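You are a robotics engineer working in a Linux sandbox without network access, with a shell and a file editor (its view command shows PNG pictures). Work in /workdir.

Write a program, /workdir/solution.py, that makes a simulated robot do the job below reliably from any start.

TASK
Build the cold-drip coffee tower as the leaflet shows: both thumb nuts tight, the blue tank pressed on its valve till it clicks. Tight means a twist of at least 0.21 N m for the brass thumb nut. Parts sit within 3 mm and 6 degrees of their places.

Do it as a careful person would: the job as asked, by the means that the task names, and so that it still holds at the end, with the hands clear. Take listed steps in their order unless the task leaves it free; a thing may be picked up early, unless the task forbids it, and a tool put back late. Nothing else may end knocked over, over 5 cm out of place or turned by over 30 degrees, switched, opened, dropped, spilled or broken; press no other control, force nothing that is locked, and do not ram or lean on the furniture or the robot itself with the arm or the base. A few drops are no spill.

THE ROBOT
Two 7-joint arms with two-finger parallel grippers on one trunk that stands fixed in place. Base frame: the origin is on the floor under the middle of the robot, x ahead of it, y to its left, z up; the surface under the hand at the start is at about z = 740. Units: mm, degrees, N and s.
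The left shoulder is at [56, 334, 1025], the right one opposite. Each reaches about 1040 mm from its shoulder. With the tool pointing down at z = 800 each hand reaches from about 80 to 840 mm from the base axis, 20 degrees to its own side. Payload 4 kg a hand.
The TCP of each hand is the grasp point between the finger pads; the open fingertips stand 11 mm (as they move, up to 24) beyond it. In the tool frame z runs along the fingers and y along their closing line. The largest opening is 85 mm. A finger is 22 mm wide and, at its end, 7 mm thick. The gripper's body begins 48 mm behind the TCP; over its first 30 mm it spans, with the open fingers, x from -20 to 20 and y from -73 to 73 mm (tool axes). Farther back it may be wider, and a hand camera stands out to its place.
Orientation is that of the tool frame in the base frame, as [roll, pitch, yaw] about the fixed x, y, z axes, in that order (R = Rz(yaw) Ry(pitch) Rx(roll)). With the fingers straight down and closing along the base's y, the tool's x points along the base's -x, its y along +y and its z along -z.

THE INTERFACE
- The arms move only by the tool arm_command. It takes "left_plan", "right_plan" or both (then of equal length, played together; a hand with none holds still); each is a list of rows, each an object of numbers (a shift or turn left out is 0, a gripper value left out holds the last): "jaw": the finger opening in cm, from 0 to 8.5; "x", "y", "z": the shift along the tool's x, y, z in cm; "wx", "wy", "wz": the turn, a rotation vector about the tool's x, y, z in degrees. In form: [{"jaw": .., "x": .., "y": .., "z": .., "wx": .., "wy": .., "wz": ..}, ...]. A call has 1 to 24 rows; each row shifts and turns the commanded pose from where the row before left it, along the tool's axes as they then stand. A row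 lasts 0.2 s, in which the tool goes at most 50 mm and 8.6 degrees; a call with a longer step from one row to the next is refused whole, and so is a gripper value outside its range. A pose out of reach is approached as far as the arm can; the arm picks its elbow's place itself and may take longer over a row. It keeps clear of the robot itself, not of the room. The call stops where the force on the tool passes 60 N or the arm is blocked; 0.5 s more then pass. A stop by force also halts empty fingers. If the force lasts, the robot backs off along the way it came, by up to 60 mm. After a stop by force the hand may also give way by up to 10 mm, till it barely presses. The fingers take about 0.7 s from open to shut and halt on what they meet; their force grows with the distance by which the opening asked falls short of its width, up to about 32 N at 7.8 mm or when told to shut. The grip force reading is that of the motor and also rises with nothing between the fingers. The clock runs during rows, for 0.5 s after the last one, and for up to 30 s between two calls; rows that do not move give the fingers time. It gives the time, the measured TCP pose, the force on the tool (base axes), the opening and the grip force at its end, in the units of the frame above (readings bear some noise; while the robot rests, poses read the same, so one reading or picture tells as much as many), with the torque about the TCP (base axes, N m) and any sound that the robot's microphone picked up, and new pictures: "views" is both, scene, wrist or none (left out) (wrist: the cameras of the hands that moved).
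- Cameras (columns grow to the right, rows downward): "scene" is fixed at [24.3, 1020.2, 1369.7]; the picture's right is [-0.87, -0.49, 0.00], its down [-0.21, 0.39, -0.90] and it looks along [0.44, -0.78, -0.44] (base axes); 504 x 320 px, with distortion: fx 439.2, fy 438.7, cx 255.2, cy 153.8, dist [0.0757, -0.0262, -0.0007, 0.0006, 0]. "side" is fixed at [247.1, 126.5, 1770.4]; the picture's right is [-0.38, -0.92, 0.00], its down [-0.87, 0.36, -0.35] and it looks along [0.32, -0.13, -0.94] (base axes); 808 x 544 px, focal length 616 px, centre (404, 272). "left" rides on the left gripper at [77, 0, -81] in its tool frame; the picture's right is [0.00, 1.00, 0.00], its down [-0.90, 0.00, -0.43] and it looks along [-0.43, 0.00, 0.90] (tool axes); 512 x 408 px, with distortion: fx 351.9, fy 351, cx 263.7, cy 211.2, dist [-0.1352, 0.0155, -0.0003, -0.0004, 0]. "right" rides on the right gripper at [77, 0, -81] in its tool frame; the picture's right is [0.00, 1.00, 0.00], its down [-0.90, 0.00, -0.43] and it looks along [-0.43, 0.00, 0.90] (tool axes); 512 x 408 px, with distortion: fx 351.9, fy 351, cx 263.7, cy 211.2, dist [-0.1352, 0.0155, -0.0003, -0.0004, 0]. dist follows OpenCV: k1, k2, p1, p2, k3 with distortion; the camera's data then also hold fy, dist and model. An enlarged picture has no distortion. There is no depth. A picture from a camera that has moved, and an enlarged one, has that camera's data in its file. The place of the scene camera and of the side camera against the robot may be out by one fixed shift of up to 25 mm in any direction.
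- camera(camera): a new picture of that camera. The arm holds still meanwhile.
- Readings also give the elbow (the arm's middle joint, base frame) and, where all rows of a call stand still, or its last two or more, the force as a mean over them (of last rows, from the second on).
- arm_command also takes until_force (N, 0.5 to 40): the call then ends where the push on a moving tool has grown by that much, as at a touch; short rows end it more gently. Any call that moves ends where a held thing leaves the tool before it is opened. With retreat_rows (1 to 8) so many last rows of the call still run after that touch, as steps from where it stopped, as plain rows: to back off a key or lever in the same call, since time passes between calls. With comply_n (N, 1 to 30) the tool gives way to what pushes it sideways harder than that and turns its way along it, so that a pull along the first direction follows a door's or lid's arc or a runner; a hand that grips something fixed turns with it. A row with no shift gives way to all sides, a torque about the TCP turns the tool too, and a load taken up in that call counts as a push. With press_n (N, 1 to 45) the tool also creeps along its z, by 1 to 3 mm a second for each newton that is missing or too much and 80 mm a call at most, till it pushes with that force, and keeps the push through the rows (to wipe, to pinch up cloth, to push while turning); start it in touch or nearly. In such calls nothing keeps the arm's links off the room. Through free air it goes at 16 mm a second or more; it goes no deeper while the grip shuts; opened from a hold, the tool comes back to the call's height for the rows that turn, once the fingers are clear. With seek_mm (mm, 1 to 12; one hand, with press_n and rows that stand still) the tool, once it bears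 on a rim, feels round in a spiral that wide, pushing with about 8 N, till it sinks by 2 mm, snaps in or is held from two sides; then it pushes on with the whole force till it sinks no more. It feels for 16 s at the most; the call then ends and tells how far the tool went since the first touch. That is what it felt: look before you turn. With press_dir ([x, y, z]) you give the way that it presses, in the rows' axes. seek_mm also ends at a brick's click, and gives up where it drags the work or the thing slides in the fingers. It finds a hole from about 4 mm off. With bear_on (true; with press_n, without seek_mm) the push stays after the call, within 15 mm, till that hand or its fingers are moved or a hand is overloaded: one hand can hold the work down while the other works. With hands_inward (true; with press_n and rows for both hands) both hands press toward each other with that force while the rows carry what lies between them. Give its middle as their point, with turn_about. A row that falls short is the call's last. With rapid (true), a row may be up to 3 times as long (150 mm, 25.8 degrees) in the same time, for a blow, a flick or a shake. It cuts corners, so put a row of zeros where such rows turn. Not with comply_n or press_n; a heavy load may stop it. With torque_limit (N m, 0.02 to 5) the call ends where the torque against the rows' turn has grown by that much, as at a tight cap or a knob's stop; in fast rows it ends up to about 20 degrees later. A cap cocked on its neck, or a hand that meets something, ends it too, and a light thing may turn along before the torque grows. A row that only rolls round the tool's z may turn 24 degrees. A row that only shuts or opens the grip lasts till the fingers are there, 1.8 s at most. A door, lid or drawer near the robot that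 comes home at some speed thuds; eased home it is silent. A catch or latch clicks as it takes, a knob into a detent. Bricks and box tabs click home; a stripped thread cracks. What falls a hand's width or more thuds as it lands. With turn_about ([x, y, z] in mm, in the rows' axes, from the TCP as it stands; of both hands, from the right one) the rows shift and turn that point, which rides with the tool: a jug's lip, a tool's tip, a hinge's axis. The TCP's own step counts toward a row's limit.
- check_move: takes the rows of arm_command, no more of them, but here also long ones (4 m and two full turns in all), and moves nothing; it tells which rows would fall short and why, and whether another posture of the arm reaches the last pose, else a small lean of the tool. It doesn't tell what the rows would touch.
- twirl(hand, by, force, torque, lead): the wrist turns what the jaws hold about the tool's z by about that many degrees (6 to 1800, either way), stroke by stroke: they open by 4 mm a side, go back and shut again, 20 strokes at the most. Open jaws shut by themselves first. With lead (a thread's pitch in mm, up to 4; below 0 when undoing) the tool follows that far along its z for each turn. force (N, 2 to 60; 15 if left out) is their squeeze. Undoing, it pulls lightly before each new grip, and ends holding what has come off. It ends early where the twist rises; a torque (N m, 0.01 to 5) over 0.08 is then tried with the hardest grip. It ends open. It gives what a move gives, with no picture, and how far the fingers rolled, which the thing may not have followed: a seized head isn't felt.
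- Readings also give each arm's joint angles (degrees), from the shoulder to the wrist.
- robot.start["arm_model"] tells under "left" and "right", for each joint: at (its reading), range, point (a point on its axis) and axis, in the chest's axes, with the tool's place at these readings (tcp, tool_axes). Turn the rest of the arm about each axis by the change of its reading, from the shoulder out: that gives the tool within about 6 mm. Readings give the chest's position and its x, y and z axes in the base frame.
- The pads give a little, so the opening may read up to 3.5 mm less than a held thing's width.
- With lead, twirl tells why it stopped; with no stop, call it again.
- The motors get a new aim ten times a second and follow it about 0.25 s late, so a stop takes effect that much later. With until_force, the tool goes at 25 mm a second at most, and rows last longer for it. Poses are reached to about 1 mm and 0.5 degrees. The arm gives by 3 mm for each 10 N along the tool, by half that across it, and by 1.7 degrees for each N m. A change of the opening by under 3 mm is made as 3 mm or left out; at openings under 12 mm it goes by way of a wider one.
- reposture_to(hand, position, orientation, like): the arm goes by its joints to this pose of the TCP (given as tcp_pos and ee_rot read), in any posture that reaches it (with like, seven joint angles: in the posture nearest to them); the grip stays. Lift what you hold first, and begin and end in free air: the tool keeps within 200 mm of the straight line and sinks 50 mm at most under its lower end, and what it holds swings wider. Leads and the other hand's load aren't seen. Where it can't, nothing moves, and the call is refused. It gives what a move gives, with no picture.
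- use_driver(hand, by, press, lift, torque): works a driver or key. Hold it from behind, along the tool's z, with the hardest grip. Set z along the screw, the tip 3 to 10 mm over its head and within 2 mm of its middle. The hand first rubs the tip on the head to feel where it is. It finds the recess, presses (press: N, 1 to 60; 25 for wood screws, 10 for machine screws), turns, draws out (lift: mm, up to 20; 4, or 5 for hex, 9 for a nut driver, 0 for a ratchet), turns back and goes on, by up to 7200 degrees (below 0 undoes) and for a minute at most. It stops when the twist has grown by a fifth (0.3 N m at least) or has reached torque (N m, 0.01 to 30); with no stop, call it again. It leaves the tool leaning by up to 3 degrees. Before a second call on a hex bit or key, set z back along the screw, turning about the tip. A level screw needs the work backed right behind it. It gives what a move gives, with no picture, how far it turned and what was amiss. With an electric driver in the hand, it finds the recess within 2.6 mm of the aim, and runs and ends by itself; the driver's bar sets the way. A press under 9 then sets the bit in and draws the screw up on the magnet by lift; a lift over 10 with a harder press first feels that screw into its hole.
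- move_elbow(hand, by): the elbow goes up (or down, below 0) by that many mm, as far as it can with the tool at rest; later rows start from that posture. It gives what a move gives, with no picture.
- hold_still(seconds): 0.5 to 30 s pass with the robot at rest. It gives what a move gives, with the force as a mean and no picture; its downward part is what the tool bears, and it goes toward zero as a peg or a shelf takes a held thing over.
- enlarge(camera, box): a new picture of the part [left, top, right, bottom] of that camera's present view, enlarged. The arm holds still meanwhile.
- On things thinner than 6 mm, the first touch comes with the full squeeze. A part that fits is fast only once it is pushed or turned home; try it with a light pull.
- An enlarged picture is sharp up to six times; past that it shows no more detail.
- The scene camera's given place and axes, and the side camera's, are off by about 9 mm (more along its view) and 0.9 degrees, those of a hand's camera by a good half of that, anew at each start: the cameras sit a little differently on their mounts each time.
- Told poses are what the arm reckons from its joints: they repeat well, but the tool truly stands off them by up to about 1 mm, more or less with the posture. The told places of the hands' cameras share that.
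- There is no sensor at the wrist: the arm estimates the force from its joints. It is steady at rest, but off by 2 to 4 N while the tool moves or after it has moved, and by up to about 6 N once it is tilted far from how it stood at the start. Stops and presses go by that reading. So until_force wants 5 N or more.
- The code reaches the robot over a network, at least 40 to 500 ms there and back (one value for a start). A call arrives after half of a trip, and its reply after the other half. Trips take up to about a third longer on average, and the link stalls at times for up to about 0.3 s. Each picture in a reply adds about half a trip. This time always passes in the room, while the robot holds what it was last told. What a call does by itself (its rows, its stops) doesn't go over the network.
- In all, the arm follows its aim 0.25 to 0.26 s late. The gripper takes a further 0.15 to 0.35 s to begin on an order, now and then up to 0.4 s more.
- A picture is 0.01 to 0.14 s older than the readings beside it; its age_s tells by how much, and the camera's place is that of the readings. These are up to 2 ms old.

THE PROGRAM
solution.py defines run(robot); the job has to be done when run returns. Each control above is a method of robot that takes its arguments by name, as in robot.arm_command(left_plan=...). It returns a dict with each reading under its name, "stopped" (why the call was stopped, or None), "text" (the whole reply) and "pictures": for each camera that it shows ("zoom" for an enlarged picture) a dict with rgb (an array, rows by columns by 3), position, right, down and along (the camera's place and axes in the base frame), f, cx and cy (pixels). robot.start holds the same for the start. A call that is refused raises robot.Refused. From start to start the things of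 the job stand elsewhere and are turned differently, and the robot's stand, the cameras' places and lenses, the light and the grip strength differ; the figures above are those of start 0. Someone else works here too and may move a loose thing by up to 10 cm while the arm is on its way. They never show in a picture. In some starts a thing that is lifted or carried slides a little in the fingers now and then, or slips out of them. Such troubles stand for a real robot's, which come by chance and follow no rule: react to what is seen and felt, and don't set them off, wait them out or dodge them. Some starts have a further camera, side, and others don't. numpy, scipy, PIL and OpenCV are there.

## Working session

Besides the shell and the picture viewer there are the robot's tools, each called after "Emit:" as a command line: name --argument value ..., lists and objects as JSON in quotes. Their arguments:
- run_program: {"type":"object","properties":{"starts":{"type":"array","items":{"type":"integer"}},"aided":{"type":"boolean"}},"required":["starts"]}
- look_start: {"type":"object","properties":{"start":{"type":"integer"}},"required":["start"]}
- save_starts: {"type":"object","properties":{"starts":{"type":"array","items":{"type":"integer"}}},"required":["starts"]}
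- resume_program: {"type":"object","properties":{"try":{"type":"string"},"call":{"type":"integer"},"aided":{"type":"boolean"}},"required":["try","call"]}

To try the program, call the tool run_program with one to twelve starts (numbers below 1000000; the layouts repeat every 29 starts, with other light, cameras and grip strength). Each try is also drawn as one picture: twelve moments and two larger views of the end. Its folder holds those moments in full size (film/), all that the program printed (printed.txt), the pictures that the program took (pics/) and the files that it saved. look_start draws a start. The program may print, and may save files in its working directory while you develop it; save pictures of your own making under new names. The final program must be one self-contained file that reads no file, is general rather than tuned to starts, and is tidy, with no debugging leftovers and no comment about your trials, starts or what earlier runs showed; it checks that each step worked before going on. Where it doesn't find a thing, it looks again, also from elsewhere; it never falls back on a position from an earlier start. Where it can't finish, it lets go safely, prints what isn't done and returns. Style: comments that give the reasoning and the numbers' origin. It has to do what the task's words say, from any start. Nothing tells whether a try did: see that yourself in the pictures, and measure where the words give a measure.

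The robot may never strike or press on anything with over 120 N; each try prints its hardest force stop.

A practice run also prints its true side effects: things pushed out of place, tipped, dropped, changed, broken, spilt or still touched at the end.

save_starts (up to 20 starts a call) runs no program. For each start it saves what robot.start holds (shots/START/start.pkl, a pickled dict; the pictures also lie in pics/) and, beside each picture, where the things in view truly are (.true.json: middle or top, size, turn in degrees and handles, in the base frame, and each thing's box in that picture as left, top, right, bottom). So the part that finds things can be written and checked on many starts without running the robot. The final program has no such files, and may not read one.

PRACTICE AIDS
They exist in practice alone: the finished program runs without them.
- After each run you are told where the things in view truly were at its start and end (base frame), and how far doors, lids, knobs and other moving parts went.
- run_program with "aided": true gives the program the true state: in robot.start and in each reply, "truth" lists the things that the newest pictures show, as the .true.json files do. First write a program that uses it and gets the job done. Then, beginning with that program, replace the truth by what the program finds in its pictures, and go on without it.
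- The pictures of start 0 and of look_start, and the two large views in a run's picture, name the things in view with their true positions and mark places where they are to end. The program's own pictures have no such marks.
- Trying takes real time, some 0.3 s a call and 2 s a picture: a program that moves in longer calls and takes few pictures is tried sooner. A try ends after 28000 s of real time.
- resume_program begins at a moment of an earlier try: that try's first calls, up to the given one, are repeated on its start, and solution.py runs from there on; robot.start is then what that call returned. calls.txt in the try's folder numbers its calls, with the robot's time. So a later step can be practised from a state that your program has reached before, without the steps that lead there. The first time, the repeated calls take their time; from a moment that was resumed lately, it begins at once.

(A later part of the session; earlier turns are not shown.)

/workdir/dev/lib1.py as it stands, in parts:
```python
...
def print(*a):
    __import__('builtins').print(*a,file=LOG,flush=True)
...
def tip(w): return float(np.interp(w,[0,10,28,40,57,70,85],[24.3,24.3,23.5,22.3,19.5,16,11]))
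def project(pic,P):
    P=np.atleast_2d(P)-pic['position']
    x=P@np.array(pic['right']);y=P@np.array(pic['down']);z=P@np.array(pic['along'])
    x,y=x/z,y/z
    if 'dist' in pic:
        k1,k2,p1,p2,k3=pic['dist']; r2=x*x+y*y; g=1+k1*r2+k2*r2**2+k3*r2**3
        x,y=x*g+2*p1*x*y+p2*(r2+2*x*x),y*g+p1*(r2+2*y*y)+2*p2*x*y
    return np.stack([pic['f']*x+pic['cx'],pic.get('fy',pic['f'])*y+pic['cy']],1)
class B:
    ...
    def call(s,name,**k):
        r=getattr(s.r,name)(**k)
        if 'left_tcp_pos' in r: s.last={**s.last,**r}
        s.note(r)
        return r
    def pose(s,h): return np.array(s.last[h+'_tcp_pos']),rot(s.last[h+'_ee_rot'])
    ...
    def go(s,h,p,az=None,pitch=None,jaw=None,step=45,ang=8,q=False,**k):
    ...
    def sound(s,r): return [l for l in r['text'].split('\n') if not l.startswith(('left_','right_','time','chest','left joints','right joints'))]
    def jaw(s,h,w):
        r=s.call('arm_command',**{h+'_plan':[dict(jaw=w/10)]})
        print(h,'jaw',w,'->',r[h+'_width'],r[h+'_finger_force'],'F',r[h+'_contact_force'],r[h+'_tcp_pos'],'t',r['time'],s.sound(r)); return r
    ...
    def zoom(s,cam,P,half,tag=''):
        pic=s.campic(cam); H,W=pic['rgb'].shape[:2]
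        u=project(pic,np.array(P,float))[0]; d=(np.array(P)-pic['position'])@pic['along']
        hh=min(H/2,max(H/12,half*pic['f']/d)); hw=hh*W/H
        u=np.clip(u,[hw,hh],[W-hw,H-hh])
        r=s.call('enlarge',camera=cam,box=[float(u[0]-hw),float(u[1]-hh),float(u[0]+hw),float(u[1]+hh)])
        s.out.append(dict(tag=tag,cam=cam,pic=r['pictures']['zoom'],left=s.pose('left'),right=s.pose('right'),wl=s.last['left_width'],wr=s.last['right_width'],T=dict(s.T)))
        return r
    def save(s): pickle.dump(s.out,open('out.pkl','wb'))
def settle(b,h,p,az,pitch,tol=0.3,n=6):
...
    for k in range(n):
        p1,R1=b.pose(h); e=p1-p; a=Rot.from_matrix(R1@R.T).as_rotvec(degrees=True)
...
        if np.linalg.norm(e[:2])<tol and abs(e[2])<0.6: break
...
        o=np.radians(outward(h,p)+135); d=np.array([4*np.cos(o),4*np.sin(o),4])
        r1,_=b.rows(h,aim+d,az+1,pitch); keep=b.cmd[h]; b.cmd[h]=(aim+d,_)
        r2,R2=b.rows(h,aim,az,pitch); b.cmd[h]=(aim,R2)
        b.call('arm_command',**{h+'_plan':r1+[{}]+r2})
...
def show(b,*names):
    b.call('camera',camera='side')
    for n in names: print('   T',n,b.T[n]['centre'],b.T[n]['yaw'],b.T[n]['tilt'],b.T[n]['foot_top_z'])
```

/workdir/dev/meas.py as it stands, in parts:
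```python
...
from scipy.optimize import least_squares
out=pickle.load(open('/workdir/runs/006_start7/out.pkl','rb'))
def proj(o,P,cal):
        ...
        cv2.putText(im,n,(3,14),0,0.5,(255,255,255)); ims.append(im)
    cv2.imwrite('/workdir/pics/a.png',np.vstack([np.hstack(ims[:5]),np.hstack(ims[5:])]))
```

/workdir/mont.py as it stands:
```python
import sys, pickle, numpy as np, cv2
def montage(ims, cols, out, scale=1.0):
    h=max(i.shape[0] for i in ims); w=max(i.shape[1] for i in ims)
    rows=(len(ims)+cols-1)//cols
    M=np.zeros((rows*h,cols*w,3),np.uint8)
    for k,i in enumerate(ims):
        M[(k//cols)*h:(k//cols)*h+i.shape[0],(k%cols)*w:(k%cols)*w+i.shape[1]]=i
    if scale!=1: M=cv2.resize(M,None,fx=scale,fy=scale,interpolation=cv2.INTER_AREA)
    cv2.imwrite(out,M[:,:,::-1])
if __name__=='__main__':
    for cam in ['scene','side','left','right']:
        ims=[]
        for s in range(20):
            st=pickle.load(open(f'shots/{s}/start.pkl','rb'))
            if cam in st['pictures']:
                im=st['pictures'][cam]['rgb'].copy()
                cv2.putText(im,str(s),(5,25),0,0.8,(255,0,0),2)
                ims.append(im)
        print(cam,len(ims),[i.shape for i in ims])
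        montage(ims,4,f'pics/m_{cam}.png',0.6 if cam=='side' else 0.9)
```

```bash
cd /workdir && sed -E 's/\[[^]]*,[^]]*,[^]]*,[^]]*,[^]]*,[^]]*,[^]]*\] \[\]$//; s/ +/ /g' runs/007_start7/log.txt | grep -v -E "^(left|right)_|1060\. ?\]|1000\. ?\]" | cut -c1-330
```

```text
left go [ 330. 420. 1100.] err [-0.4 0.5 0.8] [-0.2 0.1 0.1] F [0.8, -0.2, 2.7] t 3.2 w 85.3 
right go [ 450. -330. 1050.] err [-0.5 0. -0.4] [ 0.02 0.28 -0.1 ] F [0.0, 1.3, -0.3] t 5.2 w 85.3 
time: 8.8
chest position: [0.1, -0.1, 1024.8]
chest axes: [[1.0, 0.0, 0.0], [0.0, 1.0, 0.0], [0.0, 0.0, 1.0]]
right go [ 500. -334.9 771.2] err [-0.1 0.1 0.1] [0.01 0.1 0.4 ] F [-0.5, 1.4, 0.5] t 11.8 w 74.3 
 settle 0 [-0.1 0.1 10.1] [0.11 0.09 0.7 ]
 settle 1 [-0.1 0.5 -0. ] [ 0.1 -0.01 0.1 ]
 settle 2 [0.1 0.5 0.4] [ 0.09 -0.11 0.2 ]
 settle 3 [ 0.2 0.7 -0. ] [ 0.09 -0.11 0.1 ]
 settle 4 [0.4 0.8 0.2] [-0.01 -0.1 0.1 ]
 settle 5 [0.4 1. 0.6] [-0.02 -0.2 0.3 ]
right jaw 0 -> 58.0 43.6 F [-1.9, 0.6, 0.1] [500.1, -334.3, 761.8] t 21.1 []
right go [ 471.1 -130.3 986.2] err [-0.6 0.6 0.6] [-0. 0. 0.1] F [-3.7, 0.9, -1.1] t 27.1 w 58.0 
 settle 0 [-0.6 0.6 5.6] [ 0.01 -0.2 0.5 ]
 settle 1 [-0.6 -0.2 0.4] [-0.1 -0.1 0.1]
 settle 2 [-1.3 -0.2 0.2] [-0.1 -0.1 0.2]
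 settle 3 [-0.7 0.5 0.3] [-0.09 -0.2 0.2 ]
 settle 4 [-1.2 0.9 0.5] [-0.09 -0.3 0.3 ]
 settle 5 [-1. 0.4 -0.2] [ 0.41 -0.18 0.3 ]
STOP stopped in row 3 (right hand): the force on the tool changed by as much as was asked; the commanded pose now lies on the row's line, as far along as the tool got
right go [ 471.1 -130.3 954.2] err [-0.9 0.8 25.4] [0.3 0.02 0. ] F [-2.4, 0.1, 1.6] t 36.0 w 58.0 [20.9, 23.5, -7.0, 89.5, 2.8, 66.9, -25.5] ["stopped in row 3 (right hand): the force on the tool changed by as much as was asked; the commanded pose now lies on the row's line, as far along as the tool got"]
right jaw 70 -> 70.4 0.1 F [-2.0, 0.4, 1.2] [470.2, -129.5, 979.6] t 37.2 []
 T pale [469.0, -129.0, 964.0] 3.0 0 [958.0, 970.0]
 T base [472.0, -130.0, 849.0] 3.0 0 [740.0, 958.0]
right go [ 374.9 -245.8 776.5] err [ 0.6 -1.3 0.4] [-0.26 0.12 0. ] F [-2.7, 0.6, -0.1] t 41.7 w 44.4 
 settle 0 [ 0.6 -1.3 10.4] [-0.19 -0.07 0. ]
 settle 1 [ 0.3 -1.4 -0.1] [-0.15 -0.16 0.3 ]
 settle 2 [ 0.6 -1.6 0.6] [-0.21 -0.29 0.3 ]
 settle 3 [ 0.8 -1.8 0.8] [-0.12 -0.26 0.3 ]
 settle 4 [ 0.6 -1.3 0.7] [-0.21 -0.29 0.3 ]
 settle 5 [ 0.6 -1.7 0.8] [-0.38 0.18 0.3 ]
right jaw 0 -> 27.6 43.7 F [-1.8, 2.5, -0.2] [375.2, -247.8, 766.8] t 50.5 []
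right go [ 401.2 -133.5 991.5] err [-0.1 -0.5 4.5] [-0.01 -0.22 0.5 ] F [-2.8, 0.7, 9.4] t 55.4 w 27.6 
 settle 0 [-0.1 -0.5 9.5] [-0.27 -0.07 0.6 ]
 settle 1 [-0.3 -0. 9.3] [-0.34 -0.38 0.4 ]
 settle 2 [-0.4 0.3 9.2] [-0.26 -0.66 0.6 ]
 settle 3 [-0.9 0.5 9.1] [-0.11 -0.4 0.4 ]
 settle 4 [-0.7 0.5 9. ] [-0. -0.81 0.2 ]
 settle 5 [-0.6 0.7 8.9] [-0.13 -0.62 0.3 ]
STOP stopped in row 3 (right hand): the force on the tool changed by as much as was asked; the commanded pose now lies on the row's line, as far along as the tool got
right go [ 401.2 -133.5 976.5] err [-0.2 0.1 18.4] [-0.25 -0.43 -0. ] F [-1.9, 1.5, 1.8] t 64.2 w 27.2 [17.0, 15.4, -16.7, 99.1, 5.3, 65.9, 24.9] ["stopped in row 3 (right hand): the force on the tool changed by as much as was asked; the commanded pose now lies on the row's line, as far along as the tool got"]
 T nut0 [401.0, -133.0, 977.0] 43.0 2 [969.0, 985.0]
 T nut1 [387.0, -308.0, 747.0] -94.0 0 [740.0, 754.0]
 T base [472.0, -130.0, 849.0] 3.0 0 [740.0, 958.0]
['heard: thud', 'fingers rolled: 190.0', 'strokes: 2', 'stopped: the grip shut on nothing'] [401.1, -134.0, 991.7] [179.9, 0.0, 50.5] [-2.4, 2.0, 1.3] [-0.46, -0.44, 0.11] 0.0 87.7 the grip shut on nothing
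 T nut0 [377.0, 146.0, 747.0] 117.0 180 [740.0, 754.0]
 T nut1 [387.0, -308.0, 747.0] -94.0 0 [740.0, 754.0]
 T base [472.0, -130.0, 849.0] 3.0 0 [740.0, 958.0]
['fingers rolled: 0.0', 'strokes: 0', 'stopped: the jaws are shut, and hold nothing'] [401.1, -134.1, 991.7] [179.9, 0.0, 50.5] [-2.4, 2.0, 1.3] [-0.47, -0.45, 0.12] 0.0 90.2 the jaws are shut, and hold nothing
 T nut0 [377.0, 146.0, 747.0] 117.0 180 [740.0, 754.0]
 T nut1 [387.0, -308.0, 747.0] -94.0 0 [740.0, 754.0]
 T base [472.0, -130.0, 849.0] 3.0 0 [740.0, 958.0]
['fingers rolled: 0.0', 'strokes: 0', 'stopped: the jaws are shut, and hold nothing'] [401.1, -134.0, 991.7] [179.9, 0.0, 50.5] [-2.4, 2.0, 1.3] [-0.46, -0.45, 0.14] 0.0 92.8 the jaws are shut, and hold nothing
 T nut0 [377.0, 146.0, 747.0] 117.0 180 [740.0, 754.0]
 T nut1 [387.0, -308.0, 747.0] -94.0 0 [740.0, 754.0]
 T base [472.0, -130.0, 849.0] 3.0 0 [740.0, 958.0]
['fingers rolled: 0.0', 'strokes: 0', 'stopped: the jaws are shut, and hold nothing'] [401.1, -134.1, 991.7] [179.9, 0.0, 50.5] [-2.4, 1.9, 1.3] [-0.45, -0.44, 0.13] 0.0 95.3 the jaws are shut, and hold nothing
 T nut0 [377.0, 146.0, 747.0] 117.0 180 [740.0, 754.0]
 T nut1 [387.0, -308.0, 747.0] -94.0 0 [740.0, 754.0]
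 T base [472.0, -130.0, 849.0] 3.0 0 [740.0, 958.0]
['fingers rolled: 0.0', 'strokes: 0', 'stopped: the jaws are shut, and hold nothing'] [401.1, -134.0, 991.7] [179.9, 0.0, 50.5] [-2.5, 2.0, 1.4] [-0.46, -0.45, 0.13] 0.0 97.8 the jaws are shut, and hold nothing
 T nut0 [377.0, 146.0, 747.0] 117.0 180 [740.0, 754.0]
 T nut1 [387.0, -308.0, 747.0] -94.0 0 [740.0, 754.0]
 T base [472.0, -130.0, 849.0] 3.0 0 [740.0, 958.0]
['fingers rolled: 0.0', 'strokes: 0', 'stopped: the jaws are shut, and hold nothing'] [401.1, -134.1, 991.7] [179.9, 0.0, 50.5] [-2.5, 1.9, 1.4] [-0.45, -0.47, 0.14] 0.0 100.3 the jaws are shut, and hold nothing
 T nut0 [377.0, 146.0, 747.0] 117.0 180 [740.0, 754.0]
 T nut1 [387.0, -308.0, 747.0] -94.0 0 [740.0, 754.0]
 T base [472.0, -130.0, 849.0] 3.0 0 [740.0, 958.0]
right go [ 386.9 -307.8 776.5] err [-0.2 0.1 -0.2] [-0.07 0.19 0.1 ] F [-1.2, 2.0, -0.2] t 105.2 w 43.5 
 settle 0 [-0.2 0.1 9.8] [0. 0. 0.2]
 settle 1 [-1. -0.2 0. ] [-0.09 -0.03 0. ]
 settle 2 [-0.5 0.3 0.2] [-0.06 -0.13 -0. ]
 settle 3 [-0.8 0.5 -0.4] [-0.06 -0.13 -0. ]
 settle 4 [-0.8 0. -0.2] [-0.06 -0.13 -0. ]
 settle 5 [-0.5 -0.2 0.2] [-0.06 -0.13 -0.2 ]
right jaw 0 -> 27.6 44.0 F [-1.4, 1.5, 0.9] [385.8, -307.2, 766.7] t 114.0 []
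right go [ 541. -127.1 991.5] err [ 0.9 -0.4 7.8] [ 0.01 -0.58 -0. ] F [-0.6, -0.6, 10.7] t 119.7 w 26.7 
 settle 0 [ 0.9 -0.4 12.8] [ 0.27 -0.73 -0.1 ]
 settle 1 [ 1.1 1.1 11. ] [ 0.43 -1.06 0.09]
 settle 2 [ 1. 1.2 10.6] [ 0.22 -0.82 -0. ]
 settle 3 [ 0.8 1.1 10.5] [ 0.27 -0.73 0.2 ]
 settle 4 [ 0.6 1. 10.5] [ 0.53 -0.88 0.1 ]
 settle 5 [ 0.5 1.4 10.2] [ 0.22 -0.82 0.1 ]
STOP stopped in row 4 (right hand): the force on the tool changed by as much as was asked; the commanded pose now lies on the row's line, as far along as the tool got
right go [ 541. -127.1 976.5] err [ 1.7 1.1 19.3] [ 0.69 -1.2 -0.21] F [-2.0, 1.0, 4.4] t 128.5 w 26.7 [14.1, 30.9, -14.2, 75.1, 7.0, 72.8, 31.9] ["stopped in row 4 (right hand): the force on the tool changed by as much as was asked; the commanded pose now lies on the row's line, as far along as the tool got"]
 T nut0 [377.0, 146.0, 747.0] 117.0 180 [740.0, 754.0]
 T nut1 [543.0, -125.0, 978.0] -45.0 4 [970.0, 986.0]
 T base [472.0, -130.0, 849.0] 3.0 0 [740.0, 958.0]
['fingers rolled: 950.0', 'strokes: 6'] [544.1, -122.8, 1006.9] [178.7, 2.0, -170.5] [-2.3, 1.3, 0.3] [-0.31, -0.41, -0.15] 41.2 193.6 None
 T nut0 [377.0, 146.0, 747.0] 117.0 180 [740.0, 754.0]
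 T nut1 [543.0, -118.0, 977.0] 83.0 12 [966.0, 988.0]
 T base [472.0, -130.0, 849.0] 3.0 0 [740.0, 958.0]
['fingers rolled: 0.0', 'strokes: 0', 'stopped: the jaws are shut, and hold nothing'] [544.6, -122.9, 1008.6] [178.7, 2.0, -170.5] [-2.9, 1.5, 1.4] [-0.23, -0.34, -0.05] 0.0 196.7 the jaws are shut, and hold nothing
 T nut0 [377.0, 146.0, 747.0] 117.0 180 [740.0, 754.0]
 T nut1 [544.0, -109.0, 977.0] 39.0 6 [968.0, 985.0]
 T base [472.0, -130.0, 849.0] 3.0 0 [740.0, 958.0]
['fingers rolled: 0.0', 'strokes: 0', 'stopped: the jaws are shut, and hold nothing'] [544.6, -122.9, 1008.7] [178.7, 2.0, -170.5] [-2.8, 1.6, 1.3] [-0.24, -0.33, -0.06] 0.0 199.2 the jaws are shut, and hold nothing
 T nut0 [377.0, 146.0, 747.0] 117.0 180 [740.0, 754.0]
 T nut1 [544.0, -108.0, 976.0] 39.0 7 [968.0, 985.0]
 T base [472.0, -130.0, 849.0] 3.0 0 [740.0, 958.0]
['fingers rolled: 0.0', 'strokes: 0', 'stopped: the jaws are shut, and hold nothing'] [544.6, -123.0, 1008.7] [178.7, 2.0, -170.5] [-2.8, 1.6, 1.2] [-0.22, -0.35, -0.05] 0.0 201.8 the jaws are shut, and hold nothing
 T nut0 [377.0, 146.0, 747.0] 117.0 180 [740.0, 754.0]
 T nut1 [544.0, -108.0, 976.0] 39.0 7 [968.0, 985.0]
 T base [472.0, -130.0, 849.0] 3.0 0 [740.0, 958.0]
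['fingers rolled: 0.0', 'strokes: 0', 'stopped: the jaws are shut, and hold nothing'] [544.6, -123.0, 1008.7] [178.7, 2.0, -170.5] [-2.7, 1.6, 1.3] [-0.22, -0.32, -0.06] 0.0 204.3 the jaws are shut, and hold nothing
 T nut0 [377.0, 146.0, 747.0] 117.0 180 [740.0, 754.0]
 T nut1 [544.0, -108.0, 976.0] 39.0 7 [968.0, 985.0]
 T base [472.0, -130.0, 849.0] 3.0 0 [740.0, 958.0]
['fingers rolled: 0.0', 'strokes: 0', 'stopped: the jaws are shut, and hold nothing'] [544.6, -122.9, 1008.7] [178.7, 2.0, -170.5] [-2.8, 1.6, 1.3] [-0.24, -0.34, -0.05] 0.0 206.9 the jaws are shut, and hold nothing
 T nut0 [377.0, 146.0, 747.0] 117.0 180 [740.0, 754.0]
 T nut1 [544.0, -108.0, 976.0] 39.0 7 [968.0, 985.0]
 T base [472.0, -130.0, 849.0] 3.0 0 [740.0, 958.0]
right go [ 712.2 -340.3 804.1] err [-0.6 -0.3 -0.8] [-0.2 0.1 -0.2] F [-1.1, -0.3, 0.2] t 215.1 w 30.0 
 settle 0 [-0.6 -0.3 9.2] [-0.2 0.2 0.1]
 settle 1 [ 0.2 -0.8 -0.4] [-0.2 0.2 -0.1]
 settle 2 [ 0.2 -0.9 -0.7] [-0.2 0.1 -0.1]
 settle 3 [ 0.3 -0.7 -0.3] [-0.2 0.2 0. ]
 settle 4 [ 0. -1.3 -0.7] [-0.2 0.2 0. ]
 settle 5 [ 0.4 -1.3 -0.5] [-0.2 0.1 0.1]
right jaw 0 -> 14.0 43.9 F [-1.4, 1.3, 0.0] [712.1, -341.5, 794.2] t 223.9 []
 settle 0 [-0.7 -0.8 54.9] [-0.2 0.2 0.1]
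 settle 1 [ 0. -0.7 -1.3] [-0.1 0.1 -0.1]
 settle 2 [ 0.2 -0.8 -0.8] [-0.1 0.1 -0.1]
 settle 3 [ 0. -0.6 -0.9] [-0.2 0.1 -0.1]
 settle 4 [ 0. -0.8 -0.8] [-0.2 0. 0. ]
 settle 5 [-0.2 -0.6 -1.5] [-0.2 0.1 -0.1]
STOP stopped in row 6 (right hand): the force on the tool changed by as much as was asked; the commanded pose now lies on the row's line, as far along as the tool got
right go [ 471.1 -130.3 977.1] err [0.1 0.1 3.2] [-0.1 0. 0. ] F [-0.5, -1.0, -1.4] t 240.4 w 14.0 [51.3, 26.0, 38.1, 90.2, -16.6, 69.6, 79.8] ["stopped in row 6 (right hand): the force on the tool changed by as much as was asked; the commanded pose now lies on the row's line, as far along as the tool got"]
right jaw 28 -> 27.6 0.1 F [-0.2, -1.1, -1.7] [471.2, -130.3, 980.3] t 241.6 []
right go [ 471.1 -130.3 1080. ] err [-0.6 -0.5 0.7] [ 0.1 -0.2 0. ] F [-2.5, 1.5, -0.1] t 242.8 w 27.6 
 T valve [471.0, -129.0, 947.0] 4.0 0 [926.0, 968.0]
right go [ 632. -241.4 811.5] err [ 0.4 -0.7 -0.6] [0. 0. 0.1] F [-0.9, 0.3, 1.3] t 247.2 w 73.6 
 settle 0 [ 0.4 -0.7 9.4] [-0.07 0.19 0.1 ]
 settle 1 [ 0.4 0. -0.1] [-0.07 0.19 0. ]
 settle 2 [-0.2 0.3 -0.1] [-0.07 0.19 0. ]
 settle 3 [-0.4 0. -0.1] [-0.07 0.19 0.1 ]
 settle 4 [ 0.1 -0.2 0. ] [-0.07 0.19 0. ]
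right jaw 0 -> 56.8 43.1 F [-0.5, 1.0, -1.7] [632.0, -241.5, 801.5] t 254.1 []
right go [ 471.1 -130.3 1080. ] err [ 0.1 0.5 -0.7] [-0.2 -0. 0.1] F [-2.2, 0.6, -0.7] t 259.9 w 56.8 
 settle 0 [ 0.1 0.5 47.8] [-0.2 -0. 0.1]
 settle 1 [-0.6 -0.2 -0.7] [-0.1 -0. 0.1]
 settle 2 [-0.1 -0.2 -0.2] [-0.1 -0.1 0.1]
STOP stopped in row 5 (right hand): the force on the tool changed by as much as was asked; the commanded pose now lies on the row's line, as far along as the tool got
right go [ 471.1 -130.3 1006.5] err [0.4 0. 8.1] [ 0. -0.1 0. ] F [-1.6, -0.2, -0.4] t 264.6 w 56.8 [51.5, 24.2, 38.6, 86.1, -15.3, 75.0, 78.7] ["stopped in row 5 (right hand): the force on the tool changed by as much as was asked; the commanded pose now lies on the row's line, as far along as the tool got"]
 T tank [471.0, -130.0, 986.0] 141.0 0 [953.0, 1020.0]
right go [ 471.5 -130.3 1012.6] err [-0.2 -0.2 1.9] [ 0.1 -0.2 0. ] F [-1.8, 0.8, 2.9] t 265.6 w 56.8 
right go [ 471.5 -130.3 1010.6] err [ 0. -0.1 3.8] [ 0. -0.1 -0. ] F [-3.7, 0.1, 7.0] t 266.4 w 56.8 
right go [ 471.5 -130.3 1008.6] err [-0.1 -0.2 5.8] [ 0.1 -0.3 -0. ] F [-2.1, 0.0, 10.6] t 267.3 w 56.8 
right go [ 471.4 -130.5 1012.4] err [0.4 0. 1.9] [-0. -0. 0.] F [-2.6, -0.3, 15.3] t 268.1 w 56.8 
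right go [ 471.4 -130.5 1010.4] err [0.6 0. 3.8] [ 0. 0. -0.] F [-3.1, -0.7, 18.4] t 268.9 w 56.8 
right go [ 471.4 -130.5 1008.4] err [0. 0.2 5. ] [-0.1 -0. 0. ] F [-3.8, 0.0, 21.9] t 269.7 w 56.8 [51.2, 24.3, 38.3, 86.2, -15.4, 74.8, 78.8] ['heard: snap']
right go [ 471.4 -130.3 1011.4] err [0.1 0. 2. ] [0.1 0. 0. ] F [-4.1, -0.5, 25.1] t 270.6 w 56.8 
right go [ 471.4 -130.3 1009.4] err [0.1 0.1 3.9] [ 0.1 0. -0. ] F [-4.9, -0.8, 29.0] t 271.4 w 56.8 
right go [ 471.4 -130.3 1007.4] err [0.2 0.1 5.8] [0.3 0. 0.1] F [-5.7, -1.8, 32.9] t 272.2 w 56.8 
right go [ 471.6 -130.2 1011.2] err [0.1 0.1 1.9] [-0. 0. 0.] F [-5.9, -2.0, 34.5] t 273.0 w 56.8 
 T tank [472.0, -129.0, 985.0] 141.0 0 [952.0, 1018.0]
right go [ 471.7 -130.1 1013.1] err [0. 0.1 0. ] [-0. 0. 0.] F [-5.7, -2.0, 32.7] t 274.3 w 56.8 
right jaw 72 -> 72.8 0.0 F [-0.9, 0.6, 4.2] [471.4, -130.0, 1013.3] t 276.4 []
right go [ 471.1 -130.3 1100. ] err [ 0.1 0.1 -16.9] [-0.1 0.3 0. ] F [0.1, -0.5, -2.8] t 277.5 w 72.4 
 T tank [471.0, -129.0, 985.0] 141.0 0 [952.0, 1018.0]
 T valve [471.0, -129.0, 947.0] 4.0 0 [926.0, 968.0]
right go [ 574.4 -520.1 788. ] err [-1.5 -1.1 0.8] [-0.3 0. 0.1] F [-1.6, -0.1, -1.6] t 282.8 w 32.3 
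 settle 0 [-1.5 -1.1 10.8] [-0.3 0.3 -0.1]
 settle 1 [-1.9 -0.8 1.2] [-0.3 0.3 -0.1]
 settle 2 [-1.1 -1.3 1.1] [-0.4 0.2 -0.2]
 settle 3 [-1. -0.6 1.3] [-0.4 0.2 -0.2]
 settle 4 [-1.2 -0.4 1.2] [-0.4 0.1 -0.2]
 settle 5 [-1.7 -1. 1.6] [-0.4 0. 0. ]
right jaw 0 -> 16.0 43.5 F [-1.3, 1.6, -0.8] [573.4, -521.0, 779.7] t 291.6 []
right go [ 574. -500. 1100.] err [-0.9 0.6 2.3] [-0.2 0. -0. ] F [-2.7, 1.2, -1.8] t 294.8 w 16.0 
right go [ 471.1 -130.3 1100. ] err [0.1 0.9 0.1] [-0.2 0.1 0.1] F [-2.3, 1.2, 0.6] t 297.8 w 16.0 
 settle 0 [ 0.1 0.9 42.1] [-0.2 0.1 0.1]
 settle 1 [0.1 0.5 0.2] [-0.1 0.1 -0. ]
 settle 2 [0.3 0.3 0.7] [-0.1 0.1 -0. ]
 settle 3 [-0.3 0.3 -0.3] [-0.1 0.1 -0.1]
 settle 4 [ 0.3 0.7 -0. ] [-0.1 0.1 -0.3]
 settle 5 [ 0. 0.4 -0.5] [-0.1 0.1 -0.2]
STOP stopped in row 4 (right hand): the force on the tool changed by as much as was asked; the commanded pose now lies on the row's line, as far along as the tool got
right go [ 471.1 -130.3 1046. ] err [0.3 0.5 5.1] [ 0. -0. 0.1] F [-1.1, -0.2, 1.5] t 307.1 w 16.0 [50.9, 22.8, 38.1, 80.9, -13.9, 81.0, 77.0] ["stopped in row 4 (right hand): the force on the tool changed by as much as was asked; the commanded pose now lies on the row's line, as far along as the tool got"]
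right jaw 30 -> 30.0 0.0 F [-1.1, 0.0, 0.7] [471.3, -129.8, 1051.1] t 308.3 []
right go [ 471.1 -130.3 1110. ] err [-0.2 0.2 -0.1] [-0. -0.1 0. ] F [-1.5, 0.5, -2.3] t 309.5 w 30.0 
 T lid [471.0, -129.0, 1023.0] -163.0 0 [1011.0, 1035.0]
right go [ 351.1 -130.3 1110. ] err [-0.7 0.6 -0.2] [ 0.01 -0.14 -0.3 ] F [-2.0, -0.5, 0.1] t 311.6 w 40.0 
right go [ 401.2 -133.5 1110. ] err [ 0. 0.6 -0.4] [-0.1 -0. -0.2] F [-2.4, 2.2, -0.1] t 313.5 w 40.0 
right go [ 401.2 -133.5 974.5] err [ 2.2 3. 24.2] [ 1.38 -4.45 -0.33] F [-14.6, -2.3, 48.2] t 315.0 w 40.7 
right jaw 0 -> 0.0 29.2 F [-7.5, -0.3, 45.7] [405.7, -130.3, 997.5] t 316.4 []
right go [ 403.4 -130.5 1000.7] err [ 0.5 -0.1 -1.2] [-0.54 0.98 -0.07] F [-10.2, -0.2, 46.7] t 317.2 w 0.0 
right go [ 403.4 -130.5 1002.7] err [ 0.9 0.3 -2.9] [-0.45 1.28 -0.01] F [-10.0, -0.3, 42.0] t 318.1 w 0.0 
right go [ 403.4 -130.5 1004.7] err [ 1.3 0.4 -4.8] [-0.36 1.49 0.09] F [-8.7, 1.4, 40.4] t 318.9 w 0.0 
right go [ 403.4 -130.5 1006.7] err [ 0.8 0.1 -6.7] [-0.67 1.77 0.09] F [-6.4, 1.1, 35.7] t 319.8 w 0.0 
right go [ 404.2 -130.4 1002. ] err [ 0.3 0.2 -2.4] [-0.12 0.6 0.13] F [-6.1, 0.8, 31.4] t 320.6 w 0.0 
right go [ 404.2 -130.4 1004. ] err [ 0.1 0.1 -4.2] [-0.13 0.79 0.09] F [-5.4, 0.7, 27.3] t 321.4 w 0.0 
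 T base [472.0, -130.0, 849.0] 3.0 0 [740.0, 958.0]
right go [ 404.2 -130.4 992. ] err [0.2 0.5 6.7] [ 0.43 -0.58 -0.06] F [-11.2, 0.3, 50.4] t 322.4 w 0.0 
right jaw 40 -> 39.6 0.1 F [-22.0, 0.0, 49.6] [401.2, -128.6, 998.6] t 323.9 []
right go [ 401.2 -133.5 1110. ] err [ 3. -0.7 -25.5] [-1.26 3.34 0.08] F [-0.4, -0.6, -0.3] t 325.1 w 40.0 
```

```bash
cd /workdir && sed -i 's/if k>0: aim-=0.6\*e/if k>0: aim=aim-0.7*e/; s/        print(.   settle.,k,e.round(1),a.round(2))/        hist.append(e.round(1).tolist())/; s/    p=np.array(p,float); R=tool(az,pitch); aim=p.copy()/    p=np.array(p,float); R=tool(az,pitch); aim=p.copy(); hist=[]/; s/^    b.cmd\[h\]=(p,R)$/    b.cmd[h]=(p,R); print("settle",hist[1:],a.round(2))/' dev/lib1.py && cat > dev/e5.py <<'EOF'
def run(robot):
    b=B(robot); h='right'
    b.go('left',[330,420,1100],-90,q=1)
    r=b.call('reposture_to',hand='right',position=[450,-330,1050],orientation=[180,0,60],like=[0,20,-15,85,0,75,45]); b.cmd[h]=b.pose(h)
    def pick(c,az,w,zt,op=16):
        b.go(h,[c[0],c[1],1000],az,0,jaw=min(85,w+op),q=1); z=740+zt+tip(w)
        b.go(h,[c[0],c[1],z+10],q=1); settle(b,h,[c[0],c[1],z],az,0)
        b.jaw(h,0); b.go(h,[c[0],c[1],1060],q=1); return z
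    def rep(r): print('  ',b.sound(r),r['right_tcp_pos'],r['right_ee_rot'],r['right_contact_force'],r['right_moment'],r['right_width'],r['time'])
    C=np.array([471.1,-130.3]); a=2.6; u=np.array([np.cos(np.radians(a)),np.sin(np.radians(a))])
    z=pick([500,-334.9],83.2,58,2)
    b.go(h,[*C,1060],a,0,q=1); b.go(h,[*C,z+225],q=1); settle(b,h,[*C,z+220],a,0)
    rep(b.go(h,[*C,z+193],until_force=8,step=5,q=1)); b.jaw(h,70); b.go(h,[*C,1060],q=1); show(b,'pale')
    for k,(c,s) in enumerate((([374.9,-245.8],-70),([386.9,-307.8],70))):
        P=C+s*u
        z=pick(c,20,28,3)
        b.go(h,[*P,1060],60,0,q=1); b.go(h,[*P,z+225],q=1); settle(b,h,[*P,z+220],60,0)
        rep(b.go(h,[*P,z+210],until_force=6,step=2,q=1)); show(b,'nut%d'%k)
        b.zoom('scene',[*P,955],20,'nut on')
        for i in range(8):
            r=b.call('twirl',hand=h,by=[500,1800][k],force=15,torque=0.3,lead=1.5); rep(r); b.cmd[h]=b.pose(h)
            show(b,'nut%d'%k); b.zoom('scene',[*P,955],20,'twirl')
            if 'stopped' in r['text']: break
        show(b,'base'); b.go(h,[*P,1060],q=1)
    b.save()
    P=C-70*u
    b.go(h,[*P,1060],a+90,0,jaw=42,q=1); b.go(h,[*P,740+211+23.5],q=1); b.jaw(h,0)
    for i in range(4): rep(b.go(h,b.cmd[h][0]+[0,0,2],q=1))
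    show(b,'base')
    b.go(h,b.cmd[h][0]-[0,0,8],q=1); b.jaw(h,42); b.go(h,[*P,1060],q=1)
    b.go(h,[*C,1060],a,0,jaw=72,q=1); b.go(h,[*C,740+197+19.3],q=1); b.jaw(h,0)
    for i in range(5): rep(b.go(h,b.cmd[h][0]+[0,0,2],q=1))
    show(b,'base')
    if b.T['base']['centre'][2]>850:
        rep(b.go(h,b.cmd[h][0]+[-30,80,0],a+35,step=10,q=1))
    b.go(h,b.cmd[h][0]-[0,0,10],q=1); b.jaw(h,72); b.go(h,b.cmd[h][0]+[0,0,100],q=1); show(b,'base')
EOF
cat dev/lib1.py dev/e5.py > solution.py
```

```text
(no output)
```

Emit:
run_program --starts '[7]' --aided true

```text
start 7: the program ran to its end; ended at 481 s after 100 calls; force stops 0; side effects: none; picture: runs/008_start7/film.png
truly, at the start (base frame, mm): tower base middle [472.0, -130.0, 849.0], turned 3.0 degrees; clear carafe middle [571.0, -12.0, 770.0], turned -58.0 degrees; black funnel middle [468.0, 106.0, 748.0], turned -19.0 degrees; dark shelf board middle [712.0, -62.0, 746.0], turned 57.0 degrees; amber grounds cup middle [617.0, 88.0, 767.0], turned -118.0 degrees; mesh filter middle [469.0, 215.0, 761.0], turned -2.0 degrees; white drip spreader middle [498.0, 307.0, 747.0], turned -144.0 degrees; pale shelf board middle [501.0, -335.0, 746.0], turned 83.0 degrees; steel drip valve middle [713.0, -341.0, 761.0], turned -86.0 degrees; wooden tank lid middle [575.0, -520.0, 752.0], turned 107.0 degrees; brass thumb nut middle [375.0, -246.0, 747.0], turned -1.0 degrees; brass thumb nut middle [387.0, -308.0, 747.0], turned -94.0 degrees; blue water tank middle [632.0, -242.0, 773.0], turned 71.0 degrees
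truly, at the end (base frame, mm): tower base middle [469.0, -131.0, 849.0], turned 3.0 degrees; clear carafe middle [571.0, -12.0, 770.0], turned -58.0 degrees; black funnel middle [468.0, 106.0, 748.0], turned -19.0 degrees; dark shelf board middle [712.0, -62.0, 746.0], turned 57.0 degrees; amber grounds cup middle [617.0, 88.0, 767.0], turned -118.0 degrees; mesh filter middle [469.0, 215.0, 761.0], turned -2.0 degrees; white drip spreader middle [498.0, 307.0, 747.0], turned -144.0 degrees; pale shelf board middle [468.0, -131.0, 942.0], turned 3.0 degrees; steel drip valve middle [713.0, -341.0, 761.0], turned -86.0 degrees; wooden tank lid middle [575.0, -520.0, 752.0], turned 107.0 degrees; brass thumb nut middle [399.0, -135.0, 955.0], turned 22.0 degrees; brass thumb nut middle [538.0, -127.0, 955.0], turned -73.0 degrees; blue water tank middle [632.0, -242.0, 773.0], turned 71.0 degrees
```

```bash
cd /workdir && d=$(ls -d runs/* | tail -1); grep -v ^STOP $d/log.txt | sed -E 's/stopped in row.*got/TOUCH/' | cut -c1-260
```

```text
settle [[-0.4, -0.2, 0.5], [0.0, -0.1, -0.5]] [ 0.2  -0.02 -0.1 ]
right jaw 0 -> 58.0 44.0 F [-1.0, 0.7, -0.3] [500.1, -334.8, 760.7] t 16.1 []
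settle [[-0.2, 0.0, 0.2]] [ 0.1 -0.1 -0.1]
   [] [471.3, -129.8, 957.0] [-180.0, -0.1, 2.5] [-0.7, 1.9, 5.9] [-0.53, 0.24, 0.02] 58.0 25.1
right jaw 70 -> 70.4 0.1 F [-0.9, 1.7, -0.3] [471.1, -129.8, 956.9] t 26.7 []
   T pale [471.0, -130.0, 942.0] 3.0 0 [936.0, 948.0]
settle [[-0.5, 0.2, -0.4], [0.0, -0.4, 0.0], [0.0, 0.0, 0.5]] [ 0.07 -0.19  0.  ]
right jaw 0 -> 27.6 43.4 F [-0.5, -0.3, -0.8] [374.9, -245.8, 766.9] t 36.6 []
settle [[0.5, 0.5, 0.3], [-0.4, -0.2, -0.4], [0.2, -0.3, 0.9], [0.0, 0.2, -0.2]] [-0.09  0.05  0.1 ]
   ["TOUCH"] [401.5, -133.5, 982.8] [180.0, 0.0, 60.1] [-2.0, 0.5, 0.5] [-0.18, -0.39, 0.01] 27.6 48.1
   T nut0 [402.0, -133.0, 962.0] 40.0 0 [955.0, 969.0]
   ['fingers rolled: 500.0', 'strokes: 4'] [401.7, -133.3, 981.1] [-179.9, -0.1, -80.3] [-0.4, -0.9, 0.1] [-0.14, -0.11, 0.04] 41.2 83.6
   T nut0 [402.0, -133.0, 961.0] -99.0 0 [954.0, 968.0]
   ['fingers rolled: 500.0', 'strokes: 4'] [401.2, -132.7, 980.1] [179.2, 0.0, -40.6] [-1.6, 1.6, 0.1] [-0.32, -0.27, 0.04] 41.2 128.3
   T nut0 [402.0, -133.0, 959.0] 122.0 0 [952.0, 966.0]
   ['fingers rolled: 500.0', 'strokes: 5'] [401.6, -133.0, 979.0] [179.0, 0.7, -0.6] [-0.2, 1.0, 0.1] [-0.29, -0.03, 0.06] 41.2 173.9
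   T nut0 [402.0, -133.0, 957.0] -17.0 0 [950.0, 964.0]
   ['fingers rolled: 500.0', 'strokes: 5'] [402.0, -132.7, 977.6] [179.3, 1.0, 38.9] [-1.5, 1.5, 0.7] [-0.2, -0.29, 0.08] 41.2 220.4
   T nut0 [402.0, -133.0, 956.0] -157.0 0 [949.0, 963.0]
   ['fingers rolled: 170.0', 'strokes: 4', 'stopped: the twist at the wrist rose to the torque asked for'] [401.9, -132.9, 976.9] [179.2, 1.0, 36.9] [-2.6, 1.2, 1.7] [-0.08, -0.4, -0.02] 41.2 247.9
   T nut0 [401.0, -133.0, 955.0] 22.0 0 [948.0, 962.0]
   T base [471.0, -130.0, 849.0] 3.0 0 [740.0, 958.0]
settle [[-0.6, -0.4, 0.4], [-0.4, 0.0, -0.5], [0.1, 0.6, 0.3], [-0.5, -0.1, 0.3], [-0.3, -0.3, -0.6]] [-0.12 -0.26 -0.1 ]
right jaw 0 -> 27.6 43.7 F [-2.0, 0.5, -0.3] [387.1, -307.7, 767.2] t 261.8 []
settle [[0.7, -0.2, 0.6], [0.3, 0.0, 0.1]] [-0.19 -0.12 -0.2 ]
   ["TOUCH"] [541.5, -126.4, 982.5] [179.9, 0.0, 59.8] [-0.9, -0.3, -1.2] [0.15, -0.18, 0.03] 27.6 271.4
   T nut1 [387.0, -308.0, 747.0] -93.0 1 [740.0, 755.0]
   ['fingers rolled: 950.0', 'strokes: 6'] [541.3, -127.0, 980.1] [179.1, 0.0, -171.0] [0.4, -0.4, -1.4] [0.0, 0.02, -0.03] 41.6 336.3
   T nut1 [387.0, -308.0, 747.0] -93.0 1 [740.0, 755.0]
   ['fingers rolled: 720.0', 'strokes: 5'] [540.8, -126.8, 978.9] [179.8, 0.4, -171.2] [-2.1, -0.4, -0.3] [0.11, -0.35, 0.05] 41.2 396.0
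   T nut1 [387.0, -308.0, 747.0] -93.0 1 [740.0, 755.0]
   ['fingers rolled: 502.0', 'strokes: 5', 'stopped: the twist at the wrist rose to the torque asked for'] [541.3, -126.9, 977.2] [-179.5, 0.5, -88.3] [-1.3, 0.2, 0.2] [-0.06, -0.19, 0.02] 41.2 450.0
   T nut1 [387.0, -308.0, 747.0] -93.0 1 [740.0, 755.0]
   T base [471.0, -130.0, 849.0] 3.0 0 [740.0, 958.0]
right jaw 0 -> 27.2 43.3 F [3.4, 1.3, 0.0] [401.6, -134.5, 974.4] t 459.5 []
   [] [401.6, -134.5, 974.4] [179.7, 0.1, 93.4] [2.3, -0.7, -1.2] [-0.16, 0.11, 0.13] 27.2 460.4
   [] [401.7, -134.4, 974.5] [179.8, 0.3, 93.7] [3.6, 0.1, -6.4] [-0.17, -0.01, -0.04] 27.2 461.2
   [] [401.7, -134.4, 974.5] [179.8, 0.3, 93.8] [3.7, 0.7, -10.3] [-0.19, -0.22, 0.12] 27.2 462.0
   [] [400.8, -134.6, 974.5] [-180.0, 0.4, 93.9] [3.3, 1.5, -13.5] [-0.19, -0.27, 0.14] 27.2 462.8
   T base [470.0, -130.0, 849.0] 3.0 0 [740.0, 958.0]
right jaw 42 -> 42.4 0.1 F [-0.3, 1.1, 0.6] [400.7, -134.4, 974.6] t 466.0 []
right jaw 0 -> 58.0 43.5 F [0.4, 1.0, -0.3] [471.3, -129.7, 955.7] t 472.9 []
   [] [471.3, -129.7, 955.7] [-179.9, 0.6, 2.7] [1.1, 1.2, -4.0] [-0.04, 0.18, 0.3] 58.0 473.8
   [] [471.3, -129.7, 955.8] [-179.9, 0.7, 2.7] [2.1, 1.5, -10.1] [-0.05, 0.34, 0.17] 58.0 474.6
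   [] [471.2, -129.8, 955.8] [-179.9, 0.7, 2.7] [0.4, 1.4, -16.3] [-0.05, -0.43, 0.02] 58.0 475.4
   [] [470.9, -130.0, 955.8] [-179.9, 0.7, 2.8] [1.2, 1.4, -21.6] [-0.01, -0.18, 0.1] 58.0 476.2
   [] [471.1, -129.8, 957.2] [179.9, 1.2, 3.2] [-1.9, 1.5, -21.2] [-0.21, -0.18, 0.04] 58.0 477.2
   T base [469.0, -131.0, 850.0] 3.0 1 [740.0, 961.0]
right jaw 72 -> 72.4 0.0 F [-1.3, 0.3, -2.2] [470.7, -130.1, 956.2] t 479.8 []
   T base [469.0, -131.0, 849.0] 3.0 0 [740.0, 958.0]
```

```bash
cd /workdir && cat > dev/e6.py <<'EOF'
def run(robot):
    b=B(robot); h='right'
    b.go('left',[330,420,1100],-90,q=1)
    r=b.call('reposture_to',hand='right',position=[400,-400,1000],orientation=[180,0,60],like=[0,20,-15,85,0,75,45]); b.cmd[h]=b.pose(h)
    def rep(r): print('  ',b.sound(r),r['right_tcp_pos'],r['right_ee_rot'],r['right_contact_force'],r['right_moment'],r['right_width'],r['time'])
    pic=robot.start['pictures']['scene']; a=pic['along'].copy(); a[2]=0; a/=np.linalg.norm(a)
    S=pic['position']+a*560; S[2]=900; vaz=np.degrees(np.arctan2(a[1],a[0])); print(S,vaz)
    S[2]=1000
    for az in (vaz-180+25,vaz-90):
        b.go(h,S,az,0,jaw=70); b.zoom('scene',S+[0,0,110],125,'hand')
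    b.go(h,[450,-300,1000],60,0,q=1)
    t=b.T['base']; C=np.array(t['centre'][:2]); az=t['yaw']+58
    b.go(h,[*C,1000],az,0,jaw=78); b.go(h,[*C,900],step=20,until_force=8); b.zoom('side',[*C,930],130,'hand')
    rep(b.go(h,[*C,790],step=10,until_force=8,q=1)); b.zoom('side',[*C,930],130,'hand')
    settle(b,h,[*C,740+23+17.2],az,0); b.jaw(h,0)
    for k in range(1,5):
        rep(b.go(h,[C[0]-7*k,C[1]-17*k,781.5],az+8.5*k,step=5,ang=3,q=1)); show(b,'base')
    b.zoom('scene',[*C,880],130,'hand')
    b.jaw(h,78); rep(b.go(h,b.cmd[h][0]+[0,0,220],step=20,q=1)); show(b,'base')
    b.save()
EOF
cat dev/lib1.py dev/e6.py > solution.py
```

```text
(no output)
```

Emit:
run_program --starts '[9]' --aided true

```text
start 9: the program ran to its end; ended at 56 s after 29 calls; force stops 0; side effects: none; picture: runs/009_start9/film.png
truly, at the start (base frame, mm): tower base middle [617.0, -44.0, 849.0], turned 10.0 degrees; clear carafe middle [427.0, 61.0, 770.0], turned -87.0 degrees; black funnel middle [728.0, 458.0, 748.0], turned -112.0 degrees; dark shelf board middle [552.0, 423.0, 746.0], turned 105.0 degrees; amber grounds cup middle [675.0, 284.0, 767.0], turned -27.0 degrees; mesh filter middle [749.0, 136.0, 761.0], turned 150.0 degrees; white drip spreader middle [553.0, 104.0, 747.0], turned -149.0 degrees; pale shelf board middle [735.0, -210.0, 746.0], turned -166.0 degrees; steel drip valve middle [388.0, -336.0, 761.0], turned -128.0 degrees; wooden tank lid middle [656.0, -397.0, 752.0], turned 2.0 degrees; brass thumb nut middle [455.0, -27.0, 747.0], turned -40.0 degrees; brass thumb nut middle [468.0, -229.0, 747.0], turned 77.0 degrees; blue water tank middle [538.0, -422.0, 773.0], turned -134.0 degrees
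truly, at the end (base frame, mm): tower base middle [585.0, -110.0, 849.0], turned 38.0 degrees; clear carafe middle [427.0, 61.0, 770.0], turned -87.0 degrees; black funnel middle [728.0, 458.0, 748.0], turned -112.0 degrees; dark shelf board middle [552.0, 423.0, 746.0], turned 105.0 degrees; amber grounds cup middle [675.0, 284.0, 767.0], turned -27.0 degrees; mesh filter middle [749.0, 136.0, 761.0], turned 150.0 degrees; white drip spreader middle [553.0, 104.0, 747.0], turned -149.0 degrees; pale shelf board middle [735.0, -210.0, 746.0], turned -166.0 degrees; steel drip valve middle [388.0, -336.0, 761.0], turned -128.0 degrees; wooden tank lid middle [656.0, -397.0, 752.0], turned 2.0 degrees; brass thumb nut middle [455.0, -27.0, 747.0], turned -40.0 degrees; brass thumb nut middle [468.0, -229.0, 747.0], turned 77.0 degrees; blue water tank middle [538.0, -422.0, 773.0], turned -134.0 degrees; leaflet middle [911.0, 74.0, 873.0], turned -95.0 degrees
```

```bash
cd /workdir && d=$(ls -d runs/* | tail -1); grep -v ^STOP $d/log.txt | sed -E 's/stopped in row.*got/TOUCH/' | cut -c1-170; python3 - $d <<'EOF'
import sys; sys.path.insert(0,'dev')
from lib1 import *
import cv2
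from mont import montage
out=pickle.load(open(sys.argv[1]+'/out.pkl','rb'))
ims=[]
for k,o in enumerate(out):
    pic=o['pic'];p,R=o['right']; s=1.6 if o['cam']=='scene' else 1
    im=cv2.resize(pic['rgb'],None,fx=s,fy=s,interpolation=cv2.INTER_CUBIC)
    if k<2:
        ax=1-k
        def pr(a,z):
            v=np.zeros(3);v[ax]=a;v[2]=z
            if k==0: v[0]=60
            return tuple(int(t) for t in project(pic,p+R@v)[0]*s)
        for a in range(-120,121,20):
            cv2.line(im,pr(a,40),pr(a,-240),(255,0,0) if a==0 else (0,200,0),1); cv2.putText(im,str(a),(pr(a,0)[0]-10,im.shape[0]-5),0,0.35,(255,0,0))
        for z in range(40,-241,-20):
            cv2.line(im,pr(-120,z),pr(120,z),(255,0,0) if z==0 else (0,200,0),1); cv2.putText(im,str(z),(2,pr(0,z)[1]),0,0.4,(255,0,0))
    ims.append(im)
montage([ims[i] for i in (0,1,3,4)],2,'pics/a.png')
EOF
```

```text
[ 428.83693916 -300.4953445   900.        ] 60.772390156842945
right go [ 428.8 -300.5 1000. ] err [-0.1  0.2  0.5] [ 0.18 -0.21 -0.17] F [0.4, -0.8, -0.7] t 12.7 w 70.5 [3.8, 11.2, -0.6, 102.7, 0.0, 65.8, -98.7] []
right go [ 428.8 -300.5 1000. ] err [0.1 0.4 0.6] [ 0.1   0.17 -0.07] F [0.7, -0.4, 1.6] t 15.8 w 70.5 [-3.0, 11.8, -8.8, 102.2, 1.8, 66.3, -35.8] []
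right go [ 617.  -44. 1000.] err [ 0.3 -0.9  3.5] [0.35 0.07 0.  ] F [0.0, -0.2, 0.0] t 22.4 w 78.4 [20.1, 49.3, -21.1, 40.7, 15.5, 91.8, 34.3] []
right go [617. -44. 900.] err [0.2 0.8 2.1] [0.45 0.04 0.  ] F [1.3, -0.5, 1.2] t 27.9 w 78.4 [17.9, 51.9, -22.2, 55.1, 17.3, 75.4, 31.6] []
   [] [617.4, -42.6, 791.9] [-179.9, -1.1, 68.0] [0.4, 0.1, 1.6] [-0.17, -0.08, -0.1] 78.4 33.7
settle [[0.4, 1.9, 2.0], [0.9, 0.3, 1.2], [-0.7, -0.5, -0.6], [0.0, -0.3, -0.2]] [ 0.09 -0.04  0.  ]
right jaw 0 -> 65.3 33.9 F [0.6, -0.4, 2.6] [616.8, -44.1, 780.3] t 41.5 []
   [] [611.4, -56.0, 780.3] [179.7, -0.6, 76.3] [3.6, 7.8, 0.2] [-0.12, 0.11, -0.25] 65.7 43.1
   T base [612.0, -54.0, 849.0] 15.0 0 [740.0, 958.0]
   [] [602.4, -77.3, 780.9] [-179.8, -0.6, 85.1] [5.3, 7.8, -0.2] [-0.11, 0.13, -0.04] 66.0 45.3
   T base [603.0, -73.0, 849.0] 21.0 0 [740.0, 958.0]
   [] [593.4, -94.2, 781.4] [-179.1, 0.0, 93.5] [1.1, 7.2, -0.1] [-0.06, -0.11, 0.06] 66.0 47.3
   T base [592.0, -90.0, 849.0] 29.0 0 [740.0, 958.0]
   [] [586.4, -111.9, 781.7] [-179.1, 0.5, 101.9] [2.0, 10.3, 0.1] [-1.18, 0.82, -0.5] 66.0 49.3
   T base [585.0, -107.0, 849.0] 37.0 0 [740.0, 958.0]
right jaw 78 -> 78.8 0.1 F [0.7, 3.1, 0.4] [585.2, -113.0, 781.4] t 52.5 []
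   [] [588.8, -117.2, 1002.4] [-179.6, 0.1, 102.4] [0.4, -0.4, 0.1] [-0.09, 0.14, -0.07] 78.8 55.5
   T base [585.0, -110.0, 849.0] 38.0 0 [740.0, 958.0]
```

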